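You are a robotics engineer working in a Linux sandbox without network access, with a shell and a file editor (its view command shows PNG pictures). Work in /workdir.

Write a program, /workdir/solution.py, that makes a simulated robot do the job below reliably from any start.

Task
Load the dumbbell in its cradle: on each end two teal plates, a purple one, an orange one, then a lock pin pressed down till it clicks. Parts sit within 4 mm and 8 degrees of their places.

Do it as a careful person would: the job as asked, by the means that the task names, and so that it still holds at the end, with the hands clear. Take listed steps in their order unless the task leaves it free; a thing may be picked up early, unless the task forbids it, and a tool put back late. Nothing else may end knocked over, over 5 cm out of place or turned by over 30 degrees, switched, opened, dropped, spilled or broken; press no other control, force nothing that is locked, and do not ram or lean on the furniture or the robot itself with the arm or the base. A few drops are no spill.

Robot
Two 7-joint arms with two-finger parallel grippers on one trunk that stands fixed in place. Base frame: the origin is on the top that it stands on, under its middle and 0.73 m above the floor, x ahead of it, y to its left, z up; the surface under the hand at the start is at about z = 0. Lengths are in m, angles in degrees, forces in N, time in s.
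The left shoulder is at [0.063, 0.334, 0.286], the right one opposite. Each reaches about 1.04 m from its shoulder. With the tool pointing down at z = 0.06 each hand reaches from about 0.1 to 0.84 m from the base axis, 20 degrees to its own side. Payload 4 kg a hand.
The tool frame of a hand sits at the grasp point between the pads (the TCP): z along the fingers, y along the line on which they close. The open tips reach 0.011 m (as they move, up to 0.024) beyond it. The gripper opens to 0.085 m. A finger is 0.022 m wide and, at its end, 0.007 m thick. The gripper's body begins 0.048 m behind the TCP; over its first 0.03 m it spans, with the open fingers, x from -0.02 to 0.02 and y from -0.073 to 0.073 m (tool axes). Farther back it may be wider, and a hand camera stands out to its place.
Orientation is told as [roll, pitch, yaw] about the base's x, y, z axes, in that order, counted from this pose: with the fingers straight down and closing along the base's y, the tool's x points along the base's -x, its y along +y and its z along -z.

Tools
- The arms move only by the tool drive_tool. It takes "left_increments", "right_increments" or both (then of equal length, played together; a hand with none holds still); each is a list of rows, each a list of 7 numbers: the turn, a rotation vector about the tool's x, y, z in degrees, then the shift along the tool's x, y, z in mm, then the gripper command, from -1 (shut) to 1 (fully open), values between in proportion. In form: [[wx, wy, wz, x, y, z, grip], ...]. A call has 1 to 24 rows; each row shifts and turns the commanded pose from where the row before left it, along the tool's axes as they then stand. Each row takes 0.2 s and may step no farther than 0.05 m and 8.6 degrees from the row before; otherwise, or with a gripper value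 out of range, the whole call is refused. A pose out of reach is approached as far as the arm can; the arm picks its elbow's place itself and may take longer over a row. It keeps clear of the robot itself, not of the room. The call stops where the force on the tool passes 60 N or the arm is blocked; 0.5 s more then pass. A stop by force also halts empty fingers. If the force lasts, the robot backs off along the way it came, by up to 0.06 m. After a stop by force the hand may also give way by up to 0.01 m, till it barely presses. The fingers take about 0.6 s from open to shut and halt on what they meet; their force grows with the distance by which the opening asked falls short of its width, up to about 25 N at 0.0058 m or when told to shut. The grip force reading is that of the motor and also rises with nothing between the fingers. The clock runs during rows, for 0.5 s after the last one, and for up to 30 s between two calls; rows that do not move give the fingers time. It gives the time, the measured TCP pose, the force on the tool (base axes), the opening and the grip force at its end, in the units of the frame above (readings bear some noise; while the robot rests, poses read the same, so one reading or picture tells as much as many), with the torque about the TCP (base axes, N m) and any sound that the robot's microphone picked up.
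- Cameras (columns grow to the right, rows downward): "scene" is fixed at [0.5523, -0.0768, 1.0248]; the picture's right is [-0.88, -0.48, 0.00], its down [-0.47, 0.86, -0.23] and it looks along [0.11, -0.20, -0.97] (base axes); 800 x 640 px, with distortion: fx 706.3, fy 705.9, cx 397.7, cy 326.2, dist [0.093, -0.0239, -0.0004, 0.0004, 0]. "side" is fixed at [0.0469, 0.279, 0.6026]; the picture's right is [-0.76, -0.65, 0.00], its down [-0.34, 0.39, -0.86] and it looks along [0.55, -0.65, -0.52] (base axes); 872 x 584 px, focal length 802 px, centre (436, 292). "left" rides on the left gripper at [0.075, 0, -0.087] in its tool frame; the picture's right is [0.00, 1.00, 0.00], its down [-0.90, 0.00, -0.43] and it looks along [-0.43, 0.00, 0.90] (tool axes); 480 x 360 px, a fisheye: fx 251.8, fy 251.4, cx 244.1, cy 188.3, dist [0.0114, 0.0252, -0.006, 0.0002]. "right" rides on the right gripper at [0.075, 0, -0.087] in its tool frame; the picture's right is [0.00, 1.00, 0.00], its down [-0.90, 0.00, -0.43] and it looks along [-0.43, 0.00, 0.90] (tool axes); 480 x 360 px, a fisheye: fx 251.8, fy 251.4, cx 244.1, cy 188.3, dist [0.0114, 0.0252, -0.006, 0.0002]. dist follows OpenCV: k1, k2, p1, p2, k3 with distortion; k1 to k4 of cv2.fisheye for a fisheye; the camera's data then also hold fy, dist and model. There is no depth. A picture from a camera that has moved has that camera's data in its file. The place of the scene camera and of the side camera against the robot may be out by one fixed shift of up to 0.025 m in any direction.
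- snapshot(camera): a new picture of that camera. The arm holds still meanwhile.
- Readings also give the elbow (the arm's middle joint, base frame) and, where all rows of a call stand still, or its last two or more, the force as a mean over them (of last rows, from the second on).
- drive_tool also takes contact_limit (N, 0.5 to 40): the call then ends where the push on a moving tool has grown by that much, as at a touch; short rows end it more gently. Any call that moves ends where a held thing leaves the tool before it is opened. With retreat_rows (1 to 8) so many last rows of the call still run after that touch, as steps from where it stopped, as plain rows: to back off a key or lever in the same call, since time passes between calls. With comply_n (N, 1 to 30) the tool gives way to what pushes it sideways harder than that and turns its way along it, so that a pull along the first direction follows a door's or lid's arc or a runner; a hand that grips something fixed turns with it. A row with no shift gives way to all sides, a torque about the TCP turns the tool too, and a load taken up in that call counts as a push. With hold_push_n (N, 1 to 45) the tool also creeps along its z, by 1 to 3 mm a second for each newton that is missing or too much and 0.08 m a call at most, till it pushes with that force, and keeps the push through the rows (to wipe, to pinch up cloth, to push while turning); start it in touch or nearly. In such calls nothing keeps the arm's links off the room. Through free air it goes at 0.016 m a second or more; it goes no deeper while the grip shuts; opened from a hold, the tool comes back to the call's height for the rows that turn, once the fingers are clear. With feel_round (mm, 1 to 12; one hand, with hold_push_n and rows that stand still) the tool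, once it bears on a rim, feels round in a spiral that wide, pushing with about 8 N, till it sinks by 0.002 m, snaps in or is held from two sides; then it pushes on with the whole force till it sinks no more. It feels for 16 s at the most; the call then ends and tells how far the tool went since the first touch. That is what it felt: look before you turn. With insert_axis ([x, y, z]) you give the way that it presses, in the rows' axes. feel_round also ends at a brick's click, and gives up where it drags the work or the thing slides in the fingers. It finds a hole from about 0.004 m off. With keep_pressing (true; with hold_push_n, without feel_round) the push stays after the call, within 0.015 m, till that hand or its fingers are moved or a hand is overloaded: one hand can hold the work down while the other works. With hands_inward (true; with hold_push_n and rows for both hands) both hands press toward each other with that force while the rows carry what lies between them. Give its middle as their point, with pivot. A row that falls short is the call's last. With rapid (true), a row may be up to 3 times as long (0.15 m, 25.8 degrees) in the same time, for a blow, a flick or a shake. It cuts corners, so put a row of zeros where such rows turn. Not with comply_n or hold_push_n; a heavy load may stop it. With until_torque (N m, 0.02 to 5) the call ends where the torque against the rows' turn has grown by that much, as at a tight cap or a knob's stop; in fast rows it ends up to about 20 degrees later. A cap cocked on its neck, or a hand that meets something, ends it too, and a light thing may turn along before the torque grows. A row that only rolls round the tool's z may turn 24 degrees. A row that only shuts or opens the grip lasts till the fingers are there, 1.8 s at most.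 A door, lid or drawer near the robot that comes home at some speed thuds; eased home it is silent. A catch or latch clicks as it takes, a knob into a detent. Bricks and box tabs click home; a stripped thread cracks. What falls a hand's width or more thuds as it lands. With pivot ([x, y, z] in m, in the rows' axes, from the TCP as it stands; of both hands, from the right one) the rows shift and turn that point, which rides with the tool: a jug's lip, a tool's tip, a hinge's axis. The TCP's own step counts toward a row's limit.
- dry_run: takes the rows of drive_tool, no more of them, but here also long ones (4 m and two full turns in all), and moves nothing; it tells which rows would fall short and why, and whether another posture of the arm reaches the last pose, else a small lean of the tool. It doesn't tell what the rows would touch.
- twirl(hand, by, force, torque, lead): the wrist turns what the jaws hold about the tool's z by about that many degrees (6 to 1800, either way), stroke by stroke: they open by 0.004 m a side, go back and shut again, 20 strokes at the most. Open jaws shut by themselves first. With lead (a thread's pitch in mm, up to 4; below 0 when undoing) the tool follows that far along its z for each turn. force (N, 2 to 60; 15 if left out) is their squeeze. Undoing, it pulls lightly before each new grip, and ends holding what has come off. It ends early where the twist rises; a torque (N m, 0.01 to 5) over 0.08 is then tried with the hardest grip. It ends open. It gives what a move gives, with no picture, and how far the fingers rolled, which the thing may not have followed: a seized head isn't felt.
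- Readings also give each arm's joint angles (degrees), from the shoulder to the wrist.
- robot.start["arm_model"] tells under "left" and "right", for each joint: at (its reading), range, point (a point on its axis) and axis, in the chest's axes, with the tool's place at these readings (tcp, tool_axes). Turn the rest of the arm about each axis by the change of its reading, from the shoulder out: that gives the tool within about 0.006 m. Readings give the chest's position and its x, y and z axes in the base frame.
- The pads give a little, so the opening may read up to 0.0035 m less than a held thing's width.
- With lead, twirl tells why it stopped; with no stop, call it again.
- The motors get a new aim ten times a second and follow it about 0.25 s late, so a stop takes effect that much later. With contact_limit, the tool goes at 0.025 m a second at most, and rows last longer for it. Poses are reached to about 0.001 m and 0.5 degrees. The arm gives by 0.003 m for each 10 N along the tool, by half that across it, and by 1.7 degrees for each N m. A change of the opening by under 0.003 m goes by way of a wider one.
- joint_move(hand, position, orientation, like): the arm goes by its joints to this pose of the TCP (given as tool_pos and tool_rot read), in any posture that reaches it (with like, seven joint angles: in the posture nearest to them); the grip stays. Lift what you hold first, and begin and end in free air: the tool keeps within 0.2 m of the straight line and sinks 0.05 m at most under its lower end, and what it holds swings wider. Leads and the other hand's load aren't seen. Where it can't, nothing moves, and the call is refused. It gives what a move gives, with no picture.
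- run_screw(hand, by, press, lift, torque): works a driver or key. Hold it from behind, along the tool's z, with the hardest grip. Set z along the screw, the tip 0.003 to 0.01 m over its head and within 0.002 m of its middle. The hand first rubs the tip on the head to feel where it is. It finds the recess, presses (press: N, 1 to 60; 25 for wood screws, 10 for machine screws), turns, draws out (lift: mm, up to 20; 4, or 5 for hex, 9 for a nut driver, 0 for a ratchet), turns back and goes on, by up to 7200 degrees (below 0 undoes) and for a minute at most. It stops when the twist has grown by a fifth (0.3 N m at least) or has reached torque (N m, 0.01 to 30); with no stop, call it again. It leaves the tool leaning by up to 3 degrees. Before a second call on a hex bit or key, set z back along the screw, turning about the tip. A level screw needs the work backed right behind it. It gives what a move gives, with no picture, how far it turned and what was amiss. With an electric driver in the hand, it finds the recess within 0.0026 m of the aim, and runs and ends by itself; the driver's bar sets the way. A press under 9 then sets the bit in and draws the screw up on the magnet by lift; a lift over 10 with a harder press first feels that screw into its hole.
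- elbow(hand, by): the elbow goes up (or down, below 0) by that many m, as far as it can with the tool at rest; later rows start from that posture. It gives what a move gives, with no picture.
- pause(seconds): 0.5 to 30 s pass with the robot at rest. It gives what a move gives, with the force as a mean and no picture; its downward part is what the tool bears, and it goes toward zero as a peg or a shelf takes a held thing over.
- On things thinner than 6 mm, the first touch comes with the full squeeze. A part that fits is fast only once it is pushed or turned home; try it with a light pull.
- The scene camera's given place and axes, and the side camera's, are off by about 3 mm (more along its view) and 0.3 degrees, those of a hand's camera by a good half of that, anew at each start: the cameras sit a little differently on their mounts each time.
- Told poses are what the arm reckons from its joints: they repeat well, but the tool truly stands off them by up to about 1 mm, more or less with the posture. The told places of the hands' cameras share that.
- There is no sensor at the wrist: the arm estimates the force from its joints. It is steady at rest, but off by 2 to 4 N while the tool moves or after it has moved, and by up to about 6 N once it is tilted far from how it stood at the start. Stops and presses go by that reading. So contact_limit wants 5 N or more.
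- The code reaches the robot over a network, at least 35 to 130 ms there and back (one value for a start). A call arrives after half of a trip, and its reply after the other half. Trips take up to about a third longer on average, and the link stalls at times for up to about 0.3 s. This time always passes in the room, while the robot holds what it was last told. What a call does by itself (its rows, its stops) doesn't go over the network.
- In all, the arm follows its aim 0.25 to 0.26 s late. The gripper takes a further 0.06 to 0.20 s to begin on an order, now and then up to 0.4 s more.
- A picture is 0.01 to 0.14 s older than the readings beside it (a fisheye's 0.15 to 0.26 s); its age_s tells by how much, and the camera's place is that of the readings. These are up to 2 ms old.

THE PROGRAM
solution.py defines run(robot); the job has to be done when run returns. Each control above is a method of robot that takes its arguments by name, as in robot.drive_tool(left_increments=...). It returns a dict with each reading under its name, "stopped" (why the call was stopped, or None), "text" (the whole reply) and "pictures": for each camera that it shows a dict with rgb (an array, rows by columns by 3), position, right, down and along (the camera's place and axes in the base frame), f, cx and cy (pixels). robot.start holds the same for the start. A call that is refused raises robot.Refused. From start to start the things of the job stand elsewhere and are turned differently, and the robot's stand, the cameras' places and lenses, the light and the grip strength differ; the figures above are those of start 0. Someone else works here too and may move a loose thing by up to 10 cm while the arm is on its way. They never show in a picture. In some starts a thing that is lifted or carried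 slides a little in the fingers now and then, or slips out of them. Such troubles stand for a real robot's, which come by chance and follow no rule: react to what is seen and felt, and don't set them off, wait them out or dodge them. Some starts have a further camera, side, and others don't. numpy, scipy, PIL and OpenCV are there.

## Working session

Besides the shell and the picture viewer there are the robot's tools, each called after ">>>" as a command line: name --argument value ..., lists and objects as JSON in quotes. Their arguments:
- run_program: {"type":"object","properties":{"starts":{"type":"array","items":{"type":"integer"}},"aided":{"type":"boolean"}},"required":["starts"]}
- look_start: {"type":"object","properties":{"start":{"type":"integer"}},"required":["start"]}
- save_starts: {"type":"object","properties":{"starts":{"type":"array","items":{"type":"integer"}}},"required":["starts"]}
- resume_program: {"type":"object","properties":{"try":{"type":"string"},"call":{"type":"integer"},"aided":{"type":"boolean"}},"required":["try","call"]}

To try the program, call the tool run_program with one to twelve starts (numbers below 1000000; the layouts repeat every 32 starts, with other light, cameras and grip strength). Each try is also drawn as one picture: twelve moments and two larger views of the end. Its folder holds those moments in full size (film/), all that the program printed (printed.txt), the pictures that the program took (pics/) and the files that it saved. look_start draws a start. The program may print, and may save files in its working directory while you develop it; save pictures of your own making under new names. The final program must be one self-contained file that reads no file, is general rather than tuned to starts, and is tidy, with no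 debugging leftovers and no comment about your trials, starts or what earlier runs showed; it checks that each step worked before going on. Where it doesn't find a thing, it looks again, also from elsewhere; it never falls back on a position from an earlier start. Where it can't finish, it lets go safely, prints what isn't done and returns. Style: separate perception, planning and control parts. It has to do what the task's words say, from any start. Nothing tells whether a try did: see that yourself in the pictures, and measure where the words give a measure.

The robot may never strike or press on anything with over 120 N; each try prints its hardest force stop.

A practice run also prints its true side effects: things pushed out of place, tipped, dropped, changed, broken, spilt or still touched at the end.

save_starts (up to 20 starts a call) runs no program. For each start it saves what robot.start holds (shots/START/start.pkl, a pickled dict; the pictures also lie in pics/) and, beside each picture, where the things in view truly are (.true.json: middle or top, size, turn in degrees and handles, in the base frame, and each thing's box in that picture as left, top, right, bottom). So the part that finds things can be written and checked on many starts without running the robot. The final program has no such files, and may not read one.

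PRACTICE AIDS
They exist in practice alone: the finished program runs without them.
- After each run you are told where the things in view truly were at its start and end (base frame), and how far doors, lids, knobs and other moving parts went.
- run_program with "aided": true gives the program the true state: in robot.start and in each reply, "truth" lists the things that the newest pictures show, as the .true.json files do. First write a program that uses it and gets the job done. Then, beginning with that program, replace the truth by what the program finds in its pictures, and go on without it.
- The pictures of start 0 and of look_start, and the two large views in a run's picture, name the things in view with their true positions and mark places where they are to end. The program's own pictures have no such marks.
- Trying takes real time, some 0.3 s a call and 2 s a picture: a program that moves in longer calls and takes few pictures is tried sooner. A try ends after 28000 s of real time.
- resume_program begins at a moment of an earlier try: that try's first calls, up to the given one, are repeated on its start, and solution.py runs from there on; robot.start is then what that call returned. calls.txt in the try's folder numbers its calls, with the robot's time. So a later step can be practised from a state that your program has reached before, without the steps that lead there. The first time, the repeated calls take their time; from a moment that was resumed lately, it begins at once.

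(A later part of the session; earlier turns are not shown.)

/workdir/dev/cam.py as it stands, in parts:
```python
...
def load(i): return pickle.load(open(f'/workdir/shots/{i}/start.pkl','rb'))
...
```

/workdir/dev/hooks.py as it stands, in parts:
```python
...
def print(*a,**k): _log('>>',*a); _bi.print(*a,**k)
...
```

```bash
cd /workdir && ls runs/007_start22 runs/006_start22; cat runs/007_start22/printed.txt | cut -c1-250 | tail -70
```

```text
runs/006_start22:
calls.txt
film
film.png
pics
printed.txt
shots.pkl
solution.py

runs/007_start22:
calls.txt
film
film.png
pics
printed.txt
shots.pkl
solution.py
     truth large weight plate [0.674, -0.219, 0.054] -91.0 90
     truth large weight plate [0.809, -0.221, 0.054] -91.0 90
     truth medium weight plate [0.719, -0.22, 0.044] -91.0 90
     truth small weight plate [0.764, -0.221, 0.037] -91.0 90
  [90] drive 13  t 192.1 [404.7, -414.8, 151.2] [0.1, 0.0, 180.0] F [1.8, 1.5, 1.2] T [-0.12, 0.13, -0.02] gap 25.9 0.1 q [-2, 19, 15, 117, -7, 45, 21]
  [91] drive 6  t 193.8 [404.4, -414.9, 70.5] [0.1, -0.1, -179.8] F [2.2, -2.3, -1.1] T [0.29, 0.27, -0.04] gap 25.9 0.0 q [-5, 29, 12, 122, -11, 30, 25]
  [92] drive 3  t 195.0 [405.8, -415.4, 70.6] [0.1, -0.1, -179.8] F [0.6, -1.6, -0.6] T [0.27, -0.01, -0.04] gap 25.9 0.1 q [-5, 29, 12, 122, -11, 30, 25]
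  [93] drive 7 {'contact_limit': 12} t 196.9 [438.9, -415.0, 71.1] [0.1, -0.2, -179.8] F [0.4, -1.2, 1.1] T [0.11, -0.01, -0.12] gap 25.9 0.1 q [-3, 32, 13, 116, -12, 34, 25]
  touch -> None [0.4 0.  0.1]
  [94] shot 18 right
     truth dumbbell bar [0.542, -0.415, 0.06] -180.0 1
  [95] drive 8  t 199.1 [433.5, -415.3, 151.4] [0.1, -0.1, 179.7] F [1.5, -0.1, -0.5] T [0.11, 0.19, -0.06] gap 25.9 0.1 q [-1, 22, 16, 112, -8, 47, 21]
  [96] shot 19 right
     truth large weight plate [0.47, -0.415, 0.058] -90.0 91
     truth large weight plate [0.482, -0.415, 0.058] -90.0 91
     truth medium weight plate [0.459, -0.415, 0.058] -90.0 91
     truth small weight plate [0.389, -0.414, 0.004] -90.0 0
     truth large weight plate [0.674, -0.219, 0.054] -91.0 90
     truth large weight plate [0.809, -0.221, 0.054] -91.0 90
     truth medium weight plate [0.719, -0.22, 0.044] -91.0 90
     truth small weight plate [0.764, -0.221, 0.037] -91.0 90
  [97] drive 9  t 201.5 [387.6, -323.2, 134.4] [0.1, -0.1, 179.7] F [0.4, 0.4, 2.3] T [-0.05, -0.04, -0.16] gap 33.8 0.0 q [12, 18, 13, 123, -6, 40, 5]
  [98] shot 20 right
  [99] drive 6  t 203.3 [387.8, -322.8, 53.8] [0.1, -0.1, 179.7] F [1.2, 0.0, 2.5] T [0.08, 0.09, -0.02] gap 33.8 0.1 q [8, 29, 9, 128, -11, 24, 10]
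  [100] drive 3  t 204.5 [386.9, -322.6, 54.0] [-0.4, 0.0, -179.8] F [2.0, 0.4, 1.1] T [-0.05, 0.21, -0.06] gap 33.8 0.2 q [7, 29, 8, 128, -11, 23, 11]
  [101] drive 1  t 205.6 [387.0, -322.6, 54.1] [-0.4, 0.1, -179.8] F [1.8, 0.4, 1.1] T [-0.05, 0.15, -0.01] gap 17.6 25.6 q [7, 29, 8, 128, -11, 23, 11]
  [102] drive 2  t 206.6 [386.9, -322.6, 54.1] [-0.4, 0.1, -179.8] F [1.8, 0.5, 1.2] T [-0.06, 0.16, -0.02] gap 17.6 26.1 q [7, 29, 8, 128, -11, 23, 11]
  [103] drive 8  t 208.7 [386.1, -323.5, 154.3] [0.0, 0.2, -179.8] F [2.3, 0.4, 0.3] T [0.02, 0.18, -0.08] gap 17.6 25.6 q [11, 15, 13, 122, -5, 43, 5]
  [104] shot 21 right
     truth lock pin [0.39, -0.324, 0.121] 144.0 1
     truth lock pin [0.749, -0.284, 0.021] 19.0 0
  [105] drive 4  t 210.1 [429.0, -415.2, 177.9] [-0.1, 0.2, -179.8] F [1.2, 1.2, -0.5] T [-0.15, 0.03, -0.04] gap 17.6 25.4 q [0, 19, 17, 111, -7, 51, 21]
  [106] drive 5  t 211.7 [429.3, -415.4, 128.4] [0.0, 0.2, -179.8] F [1.1, 0.2, 0.5] T [0.06, 0.06, -0.03] gap 17.6 25.4 q [-1, 24, 16, 115, -10, 42, 23]
  [107] drive 3  t 212.8 [429.1, -415.2, 127.1] [0.0, 0.2, -179.8] F [2.0, 1.6, 0.7] T [-0.24, 0.17, -0.09] gap 17.6 26.2 q [-1, 24, 16, 115, -10, 42, 23]
  [108] shot 22 right
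     truth lock pin [0.433, -0.416, 0.094] 144.0 1
     truth lock pin [0.749, -0.284, 0.021] 19.0 0
  [109] drive 12 {'contact_limit': 8} t 215.8 [429.7, -415.2, 101.2] [0.0, 0.3, -179.8] F [0.2, 0.1, 3.6] T [-0.04, -0.02, 0.01] gap 17.6 25.8 q [-2, 27, 14, 117, -11, 37, 24] stopped in row 12 (right hand): the force on the tool changed by as much a
  touch -> stopped in row 12 (right hand): the force on the tool changed by as much as was asked; the commanded pose now lies on the row's line, as far along as the tool got [ 0.2 -0.2  7.3]
  [110] drive 3  t 216.9 [429.7, -415.2, 101.2] [0.0, 0.3, -179.8] F [-0.2, 0.0, 3.4] T [-0.08, -0.02, -0.02] gap 17.6 25.9 q [-2, 27, 14, 117, -11, 37, 24]
  [111] shot 23 right
     truth lock pin [0.434, -0.416, 0.068] 145.0 2
     truth lock pin [0.749, -0.284, 0.021] 19.0 0
  [112] drive 4 {'contact_limit': 15} t 218.5 [428.8, -414.9, 99.4] [-0.1, -0.1, 179.7] F [1.0, -0.6, 0.0] T [0.24, 0.27, -0.04] gap 17.6 26.2 q [-2, 27, 15, 117, -11, 38, 24] stopped in row 4 (right hand): the force on the tool changed by as much as
  touch -> stopped in row 4 (right hand): the force on the tool changed by as much as was asked; the commanded pose now lies on the row's line, as far along as the tool got [-0.7  0.1  9.5]
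  [113] drive 3  t 219.7 [429.1, -415.0, 99.5] [-0.2, -0.3, 179.7] F [-0.5, -0.9, 0.4] T [0.27, 0.33, -0.01] gap 17.6 25.9 q [-2, 27, 14, 116, -11, 38, 24]
  [114] shot 24 right
     truth lock pin [0.434, -0.415, 0.066] 144.0 4
     truth lock pin [0.749, -0.284, 0.021] 19.0 0
  [115] drive 1  t 220.9 [429.5, -414.2, 98.2] [-0.2, -0.3, 179.7] F [2.3, -1.2, -0.2] T [0.22, 0.31, 0.02] gap 34.6 0.1 q [-2, 28, 14, 116, -11, 38, 24]
  [116] drive 2  t 221.8 [429.5, -414.2, 98.3] [-0.2, -0.3, 179.7] F [2.4, -0.8, -0.3] T [0.14, 0.33, 0.03] gap 34.6 0.0 q [-2, 28, 14, 116, -11, 38, 24]
  [117] drive 6  t 223.6 [429.7, -415.1, 159.1] [-0.2, -0.3, 179.7] F [1.2, 0.2, -0.8] T [-0.05, 0.08, 0.03] gap 34.6 0.0 q [-1, 21, 16, 112, -8, 49, 21]
  [118] shot 25 right
  [119] shot 26 side
     truth dumbbell bar [0.54, -0.415, 0.062] -180.0 4
     truth large weight plate [0.468, -0.415, 0.057] -90.0 94
     truth large weight plate [0.48, -0.415, 0.058] -90.0 94
     truth medium weight plate [0.457, -0.415, 0.056] -90.0 94
     truth small weight plate [0.389, -0.414, 0.004] -90.0 0
     truth large weight plate [0.674, -0.219, 0.054] -91.0 90
     truth large weight plate [0.809, -0.221, 0.054] -91.0 90
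     truth medium weight plate [0.719, -0.22, 0.044] -91.0 90
     truth small weight plate [0.764, -0.221, 0.037] -91.0 90
     truth lock pin [0.434, -0.415, 0.066] 144.0 4
     truth lock pin [0.749, -0.284, 0.021] 19.0 0
     truth bar rest [0.581, -0.311, 0.019] 177.0 0
     truth dumbbell leaflet [0.483, -0.659, 0.133] 168.0 0
     truth plate rack [0.344, -0.217, 0.019] -175.0 0
     truth plate rack [0.719, -0.22, 0.019] 179.0 0
real time 318 s, cpu 1 s
```

View /workdir/v/lay0.png

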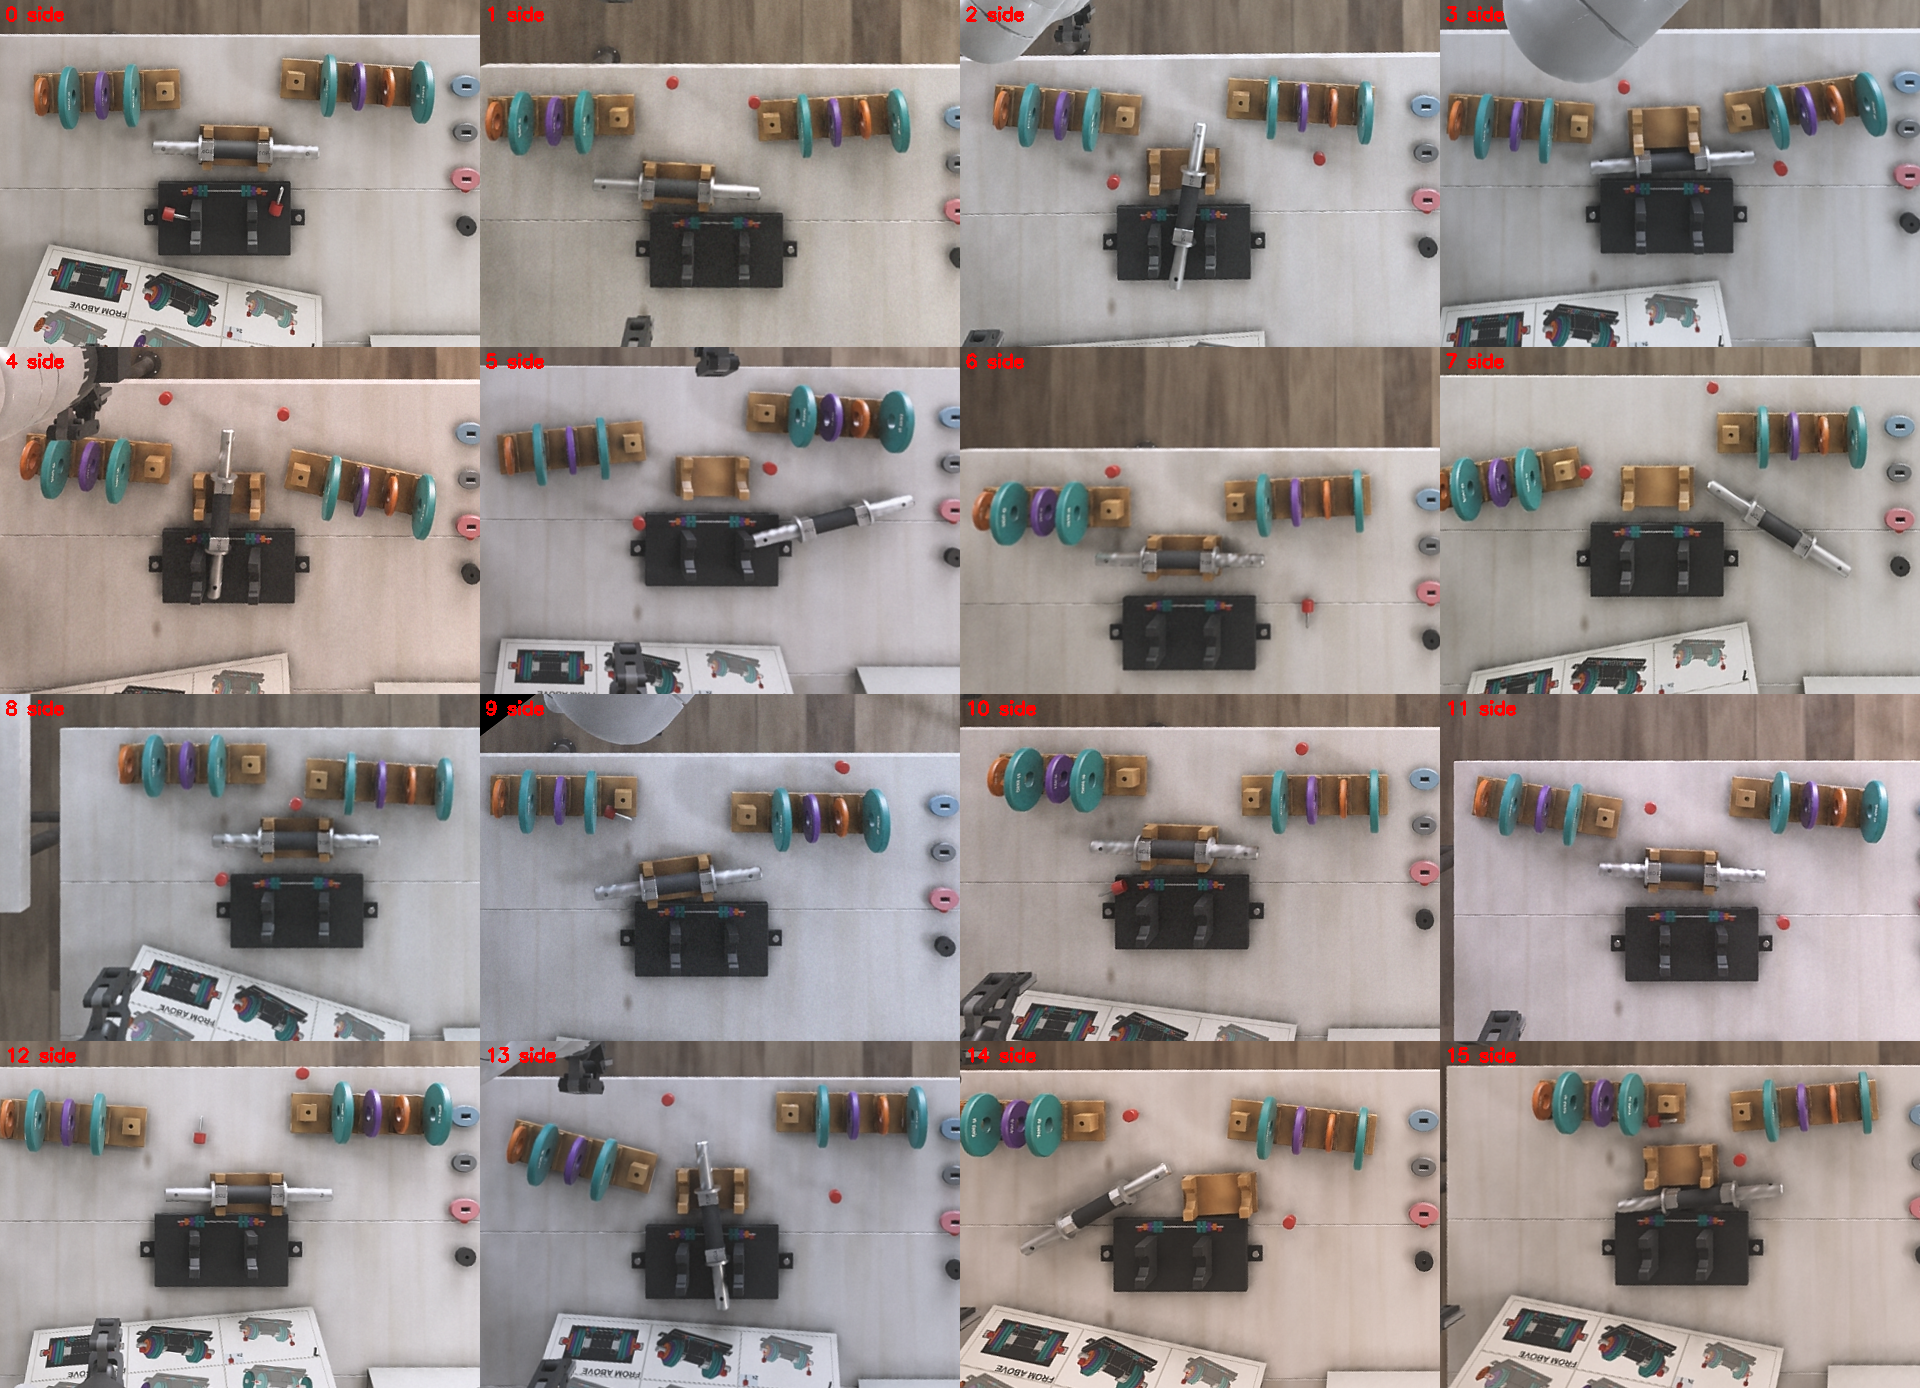

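```bash
cd /workdir && for d in runs/009_*; do echo $d; grep -h "drive\|elbow" $d/log.txt | sed -n '2,5p' | cut -c1-200; done 2>&1 | head -60; python3 - <<'E'
import pickle
s=pickle.load(open('/workdir/shots/0/start.pkl','rb'))
print(s.keys()); print(s['text'][:1500])
E
```

```text
runs/009_start14
  [2] drive 2  t 5.2 [400.9, -430.2, 329.7] [-0.2, 0.0, -0.1] F [-0.5, -0.3, -1.1] gap 85.3 0.1 q [50, 21, 91, 97, -21, 84, -136] 
  [3] elbow 0 {'hand': 'right', 'by': 0.2} t 7.2 [401.0, -430.6, 330.1] [-0.1, 0.1, -0.1] F [-1.3, -0.7, -1.5] gap 85.3 0.1 q [32, 8, 57, 97, -7, 79, -154] 
  [4] drive 12  t 10.2 [270.0, -360.8, 329.9] [-0.2, 0.1, 90.2] F [0.0, -1.5, -1.6] gap 85.3 0.1 q [48, -20, 37, 115, 13, 82, -104] 
  [6] drive 7  t 12.5 [377.3, -355.2, 214.0] [0.2, 3.4, 89.9] F [-1.1, 1.2, 0.3] gap 85.3 0.0 q [44, 10, 53, 118, -6, 56, -78] 
runs/009_start15
  [2] drive 1  t 4.2 [399.9, -426.2, 356.7] [0.0, 0.0, 0.0] F [0.0, -0.6, -0.1] gap 85.2 0.0 q [52, 21, 94, 93, -21, 88, -137] 
  [3] elbow 0 {'hand': 'right', 'by': 0.2} t 6.1 [399.9, -426.2, 356.9] [0.0, 0.0, 0.0] F [-0.2, -0.8, 0.3] gap 85.2 0.2 q [38, 8, 63, 93, -7, 84, -154] 
  [4] drive 12  t 9.2 [269.7, -359.6, 329.9] [-0.3, 0.1, 90.0] F [1.1, 0.1, 0.4] gap 85.2 0.0 q [55, -23, 41, 115, 15, 83, -109] 
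  [6] drive 7  t 11.7 [408.2, -345.0, 214.3] [0.1, 3.7, 90.2] F [0.7, 0.0, 0.4] gap 85.2 0.1 q [46, 16, 57, 113, -12, 58, -74] 
runs/009_start19
  [2] drive 2  t 5.0 [407.3, -477.0, 330.6] [0.0, -0.2, 0.0] F [1.4, -0.9, 0.6] gap 85.2 0.1 q [16, 11, 48, 93, -8, 80, -147] 
  [3] elbow 0 {'hand': 'right', 'by': 0.2} t 5.9 [407.4, -477.0, 330.1] [0.0, -0.1, -0.1] F [-0.3, -1.8, -0.2] gap 85.2 0.0 q [16, 11, 48, 93, -8, 80, -147] 
  [4] drive 12  t 8.9 [269.9, -359.6, 330.1] [-0.1, -0.1, 90.1] F [1.5, -1.4, -0.9] gap 85.2 0.1 q [34, -17, 30, 114, 9, 81, -97] 
  [6] drive 7  t 11.3 [396.7, -368.5, 213.7] [0.0, 3.5, 90.2] F [0.4, -1.4, -0.5] gap 85.2 0.0 q [29, 12, 39, 115, -5, 56, -78] 
runs/009_start23
  [2] drive 1  t 4.6 [432.4, -495.6, 352.6] [-0.1, 0.0, 0.0] F [-0.3, 0.0, -0.6] gap 85.2 0.0 q [9, 15, 44, 84, -10, 85, -145] 
  [3] elbow 0 {'hand': 'right', 'by': 0.2} t 5.5 [432.4, -495.6, 352.6] [-0.1, 0.0, 0.0] F [0.1, 0.1, -0.1] gap 85.2 0.0 q [9, 15, 44, 84, -10, 85, -145] 
  [4] drive 12  t 8.6 [270.0, -359.8, 329.9] [-0.1, 0.2, 90.3] F [-0.1, 0.9, -0.8] gap 85.2 0.1 q [27, -16, 25, 114, 7, 80, -94] 
  [6] drive 7  t 10.9 [395.5, -387.9, 213.9] [0.0, 3.5, 89.9] F [-0.2, 2.1, 0.2] gap 85.2 0.0 q [22, 11, 34, 114, -4, 56, -77] 
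runs/009_start31
  [2] drive 1  t 4.0 [438.2, -556.4, 366.7] [-0.1, -0.1, 0.0] F [-0.2, 0.5, -0.3] gap 85.2 0.1 q [-6, 19, 38, 76, -12, 89, -138] 
  [3] elbow 0 {'hand': 'right', 'by': 0.2} t 5.9 [438.3, -556.3, 366.9] [-0.1, -0.1, 0.0] F [0.2, 0.3, -1.2] gap 85.2 0.1 q [-27, 17, 6, 75, -2, 88, -147] 
  [4] drive 12  t 8.8 [269.7, -360.0, 330.7] [0.1, 0.2, 90.0] F [0.9, -0.7, -1.2] gap 85.2 0.1 q [-17, -13, -6, 113, -1, 80, -79] 
  [6] drive 9  t 11.5 [501.1, -462.3, 214.5] [-0.2, 3.3, 89.9] F [0.8, -0.9, -0.4] gap 85.2 0.1 q [-18, 25, -4, 93, 6, 62, -79] 
runs/009_start4
  [2] drive 2  t 5.6 [516.3, -544.0, 329.9] [-0.1, -0.1, 0.0] F [1.1, -0.7, -1.9] gap 85.1 0.0 q [-3, 30, 40, 68, -18, 88, -140] 
  [3] elbow 0 {'hand': 'right', 'by': 0.2} t 6.9 [516.3, -543.6, 329.9] [0.0, -0.1, 0.0] F [-1.0, -1.1, -1.1] gap 85.1 0.1 q [-9, 28, 29, 68, -13, 87, -144] 
  [4] drive 12  t 10.0 [269.7, -360.5, 329.3] [0.1, 0.2, 90.1] F [0.7, -2.2, -2.7] gap 85.1 0.2 q [6, -14, 11, 114, 3, 80, -86] 
  [6] drive 7  t 12.4 [390.4, -367.9, 213.8] [0.3, 3.6, 90.2] F [1.1, -0.1, -0.9] gap 85.1 0.0 q [6, 10, 11, 115, 2, 56, -86] 
runs/009_start8
  [2] drive 1  t 5.1 [480.2, -442.5, 330.7] [-0.1, 0.0, -0.1] F [-0.8, 0.5, 0.4] gap 85.0 0.1 q [27, 25, 65, 83, -23, 86, -142] 
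  [3] elbow 0 {'hand': 'right', 'by': 0.2} t 6.5 [480.2, -442.0, 329.9] [-0.1, 0.0, -0.1] F [-1.3, 1.2, 0.8] gap 85.0 0.0 q [17, 20, 46, 83, -14, 83, -151] 
  [4] drive 12  t 9.5 [270.0, -359.9, 329.8] [-0.2, 0.1, 90.0] F [0.6, 1.4, 0.8] gap 85.0 0.0 q [30, -17, 27, 114, 8, 80, -96] 
  [6] drive 9  t 12.1 [494.3, -359.2, 213.9] [0.2, 3.4, 90.1] F [-1.8, 1.0, 1.2] gap 85.0 0.1 q [23, 25, 36, 97, -12, 62, -75] 
runs/009_start9
  [2] drive 2  t 4.4 [485.5, -576.2, 330.3] [-0.1, 0.0, 0.0] F [0.8, -0.2, 0.4] gap 85.3 0.1 q [-8, 27, 37, 71, -16, 87, -137] 
  [3] elbow 0 {'hand': 'right', 'by': 0.2} t 5.7 [485.4, -576.5, 330.0] [0.0, 0.0, 0.0] F [0.8, -0.4, 0.5] gap 85.3 0.1 q [-15, 26, 26, 71, -11, 86, -141] 
  [4] drive 12  t 8.7 [270.0, -359.6, 330.2] [-0.4, 0.2, 90.3] F [0.8, 0.1, 1.4] gap 85.3 0.0 q [1, -14, 7, 114, 2, 80, -85] 
  [6] drive 7  t 11.0 [381.3, -403.6, 214.6] [0.2, 3.4, 89.7] F [1.2, 0.2, 2.4] gap 85.3 0.2 q [-1, 9, 10, 115, 2, 55, -80] 
dict_keys(['stopped', 'text', 'time_s', 'left_tool_pos', 'left_tool_rot', 'left_wrist_force', 'left_torque', 'left_finger_gap', 'left_finger_force', 'left_joint angles', 'left_elbow', 'right_tool_pos', 'right_tool_rot', 'right_wrist_force', 'right_torque', 'right_finger_gap', 'right_finger_force', 'right_joint angles', 'right_elbow', 'chest position', 'chest axes', 'pictures', 'arm_model'])
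time_s: 0.0
left_tool_pos: [0.459, 0.0045, 0.3716]
left_tool_rot: [0.1, 0.1, 0.0]
left_wrist_force: [0.0, 0.0, 0.0]
left_torque: [0.0, 0.0, 0.0]
left_finger_gap: 0.0851
left_finger_force: 0.1
left_joint angles: [33.3, 29.3, -11.5, 56.2, 5.6, 95.0, 137.2]
left_elbow: [0.234, 0.222, 0.653]
right_tool_pos: [0.4077, -0.4929, 0.3233]
right_tool_rot: [0.0, -0.1, 0.0]
right_wrist_force: [0.0, 0.0, 0.0]
right_torque: [0.0, 0.0, 0.0]
right_finger_gap: 0.0851
right_finger_force: 0.1
right_joint angles: [10.3, 12.1, 44.5, 93.0, -8.6, 78.4, -144.7]
right_elbow: [0.1522, -0.3211, 0.696]
chest position: [-0.0002, -0.0001, 0.2858]
chest axes: [[1.0, 0.0, 0.0], [0.0, 1.0, 0.0], [0.0, 0.0, 1.0]]
```

```bash
cd /workdir && export OMP_NUM_THREADS=1 OPENBLAS_NUM_THREADS=1 && time python3 dev/t_survey.py '009_*' 2>&1 | cut -c1-330
```

```text
009_start14 t 15 missing [] cam [-0.3  0.7 -0.9 -0.2  0.1 -0.2] plate err [ 0.  -1.1  0.4] [0.3 0.2 0.2] cradle [ 539.9 -416.9   -0. ] -0.0
    roll 165 (true 163) ok 1 h 3.12 l 0.00 -0.64 | cr a0.87 enan | ra a0.83 e407 | ra a0.85 e1 | te a0.87 e1 | te a0.95 e1 | te a0.76 e2 | te a0.82 e1 | pu a0.81 e1 | pu a0.84 e1 | or a0.67 e1 | or a0.62 e1 | ba a0.76 e1 | re a0.88 e1 | pi a0.97 e2 d0 | pi a0.95 e2 d1
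009_start15 t 15 missing [] cam [ 2.1 -0.1 -0.6  0.   0.   0.1] plate err [-0.2 -0.   0.3] [0.3 0.3 0.1] cradle [ 539.5 -415.4    0. ] -0.0
    roll 108 (true 79) ok 0 h 2.08 l -0.21 -0.00 | cr a0.86 enan | ra a0.81 e290 | ra a0.76 e0 | te a0.89 e1 | te a0.87 e1 | te a0.83 e1 | te a0.79 e1 | pu a0.87 e0 | pu a0.83 e1 | or a0.74 e1 | or a0.67 e1 | ba a0.55 e1 | re a0.87 e1 | pi a0.95 e0 d1 | pi a0.81 e25 d178
009_start23 t 15 missing [] cam [ 1.3  0.4 -3.6 -0.1  0.  -0.2] plate err [-0.7 -0.7  0.3] [0.4 0.3 0.2] cradle [ 539.1 -465.7    0. ] -0.1
    roll 1 (true 0) ok 1 h 3.31 l 0.00 0.76 | cr a0.81 enan | ra a0.81 e375 | ra a0.82 e1 | te a0.91 e1 | te a0.86 e2 | te a0.79 e2 | te a0.94 e1 | pu a0.85 e1 | pu a0.80 e1 | or a0.72 e1 | or a0.69 e1 | ba a0.64 e2 | re a0.85 e1 | pi a1.00 e1 d1 | pi a0.89 e1 d3
009_start19 t 17 missing [] cam [ 0.6  0.6 -0.4 -0.2 -0.1  0.2] plate err [0.7 0.4 0.3] [0.4 0.3 0.2] cradle [ 540.5 -414.8   -0. ] -0.1
    roll 0 (true 0) ok 1 h 5.18 l 0.00 0.91 | cr a0.91 enan | ra a0.82 e1 | ra a0.80 e1 | te a0.86 e1 | te a0.87 e1 | te a0.84 e1 | te a0.85 e0 | pu a0.91 e1 | pu a0.80 e1 | or a0.67 e1 | or a0.66 e1 | ba a0.72 e1 | re a0.74 e1 | pi a0.97 e1 d3 | pi a0.91 e0 d3
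009_start31 t 15 missing [] cam [ 2.2  1.  -1.4 -0.1  0.1  0.2] plate err [ 0.7 -0.2  0.4] [0.4 0.6 0.2] cradle [ 640.4 -515.9   -0. ] -0.1
    roll 0 (true 0) ok 1 h 3.39 l 0.00 0.57 | cr a0.94 enan | ra a0.81 e0 | ra a0.69 e322 | te a0.96 e1 | te a0.82 e1 | te a0.79 e1 | te a0.77 e1 | pu a0.81 e1 | pu a0.74 e1 | or a0.75 e2 | or a0.64 e1 | ba a0.73 e1 | re a0.80 e1 | pi a0.88 e1 d1 | pi a0.73 e1 d12
009_start4 t 14 missing [] cam [ 0.6 -0.3 -0.5 -0.1 -0.1 -0.1] plate err [0.2 0.8 0.4] [0.2 0.2 0.1] cradle [ 540.2 -414.4   -0. ] -0.0
    roll 9 (true 11) ok 1 h 3.75 l 0.00 0.89 | cr a0.89 enan | ra a0.79 e1 | ra a0.80 e1 | te a0.91 e1 | te a0.81 e1 | te a0.93 e1 | te a0.77 e1 | pu a0.84 e1 | pu a0.84 e1 | or a0.65 e1 | or a0.64 e1 | ba a0.64 e1 | re a0.83 e1 | pi a0.94 e1 d1 | pi a0.92 e1 d1
009_start9 t 15 missing [] cam [ 2.1  0.7  1.1 -0.3  0.1 -0.2] plate err [0.1 0.7 0.3] [0.1 0.4 0.2] cradle [ 539.7 -464.2   -0. ] 0.0
    roll 0 (true 0) ok 1 h 4.00 l 0.00 0.77 | cr a0.90 enan | ra a0.80 e363 | ra a0.79 e0 | te a0.87 e1 | te a0.87 e1 | te a0.84 e1 | te a0.91 e1 | pu a0.83 e1 | pu a0.79 e1 | or a0.82 e1 | or a0.73 e2 | ba a0.74 e1 | re a0.85 e1 | pi a0.88 e1 d4 | pi a0.94 e1 d1
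009_start8 t 15 missing [] cam [ 1.6  0.3 -3.5 -0.2  0.  -0.2] plate err [-0.5 -0.8  0.1] [0.3 0.4 0.3] cradle [ 638.9 -416.2    0. ] -0.1
    roll 0 (true 0) ok 1 h 4.37 l 0.00 0.71 | cr a0.96 enan | ra a0.84 e2 | ra a0.75 e1 | te a0.87 e1 | te a0.88 e1 | te a0.86 e1 | te a0.80 e2 | pu a0.83 e1 | pu a0.81 e1 | or a0.64 e1 | or a0.64 e1 | ba a0.72 e2 | re a0.80 e2 | pi a0.93 e1 d1 | pi a0.92 e2 d3
real	1m3.117s
user	2m0.696s
sys	0m2.441s
```

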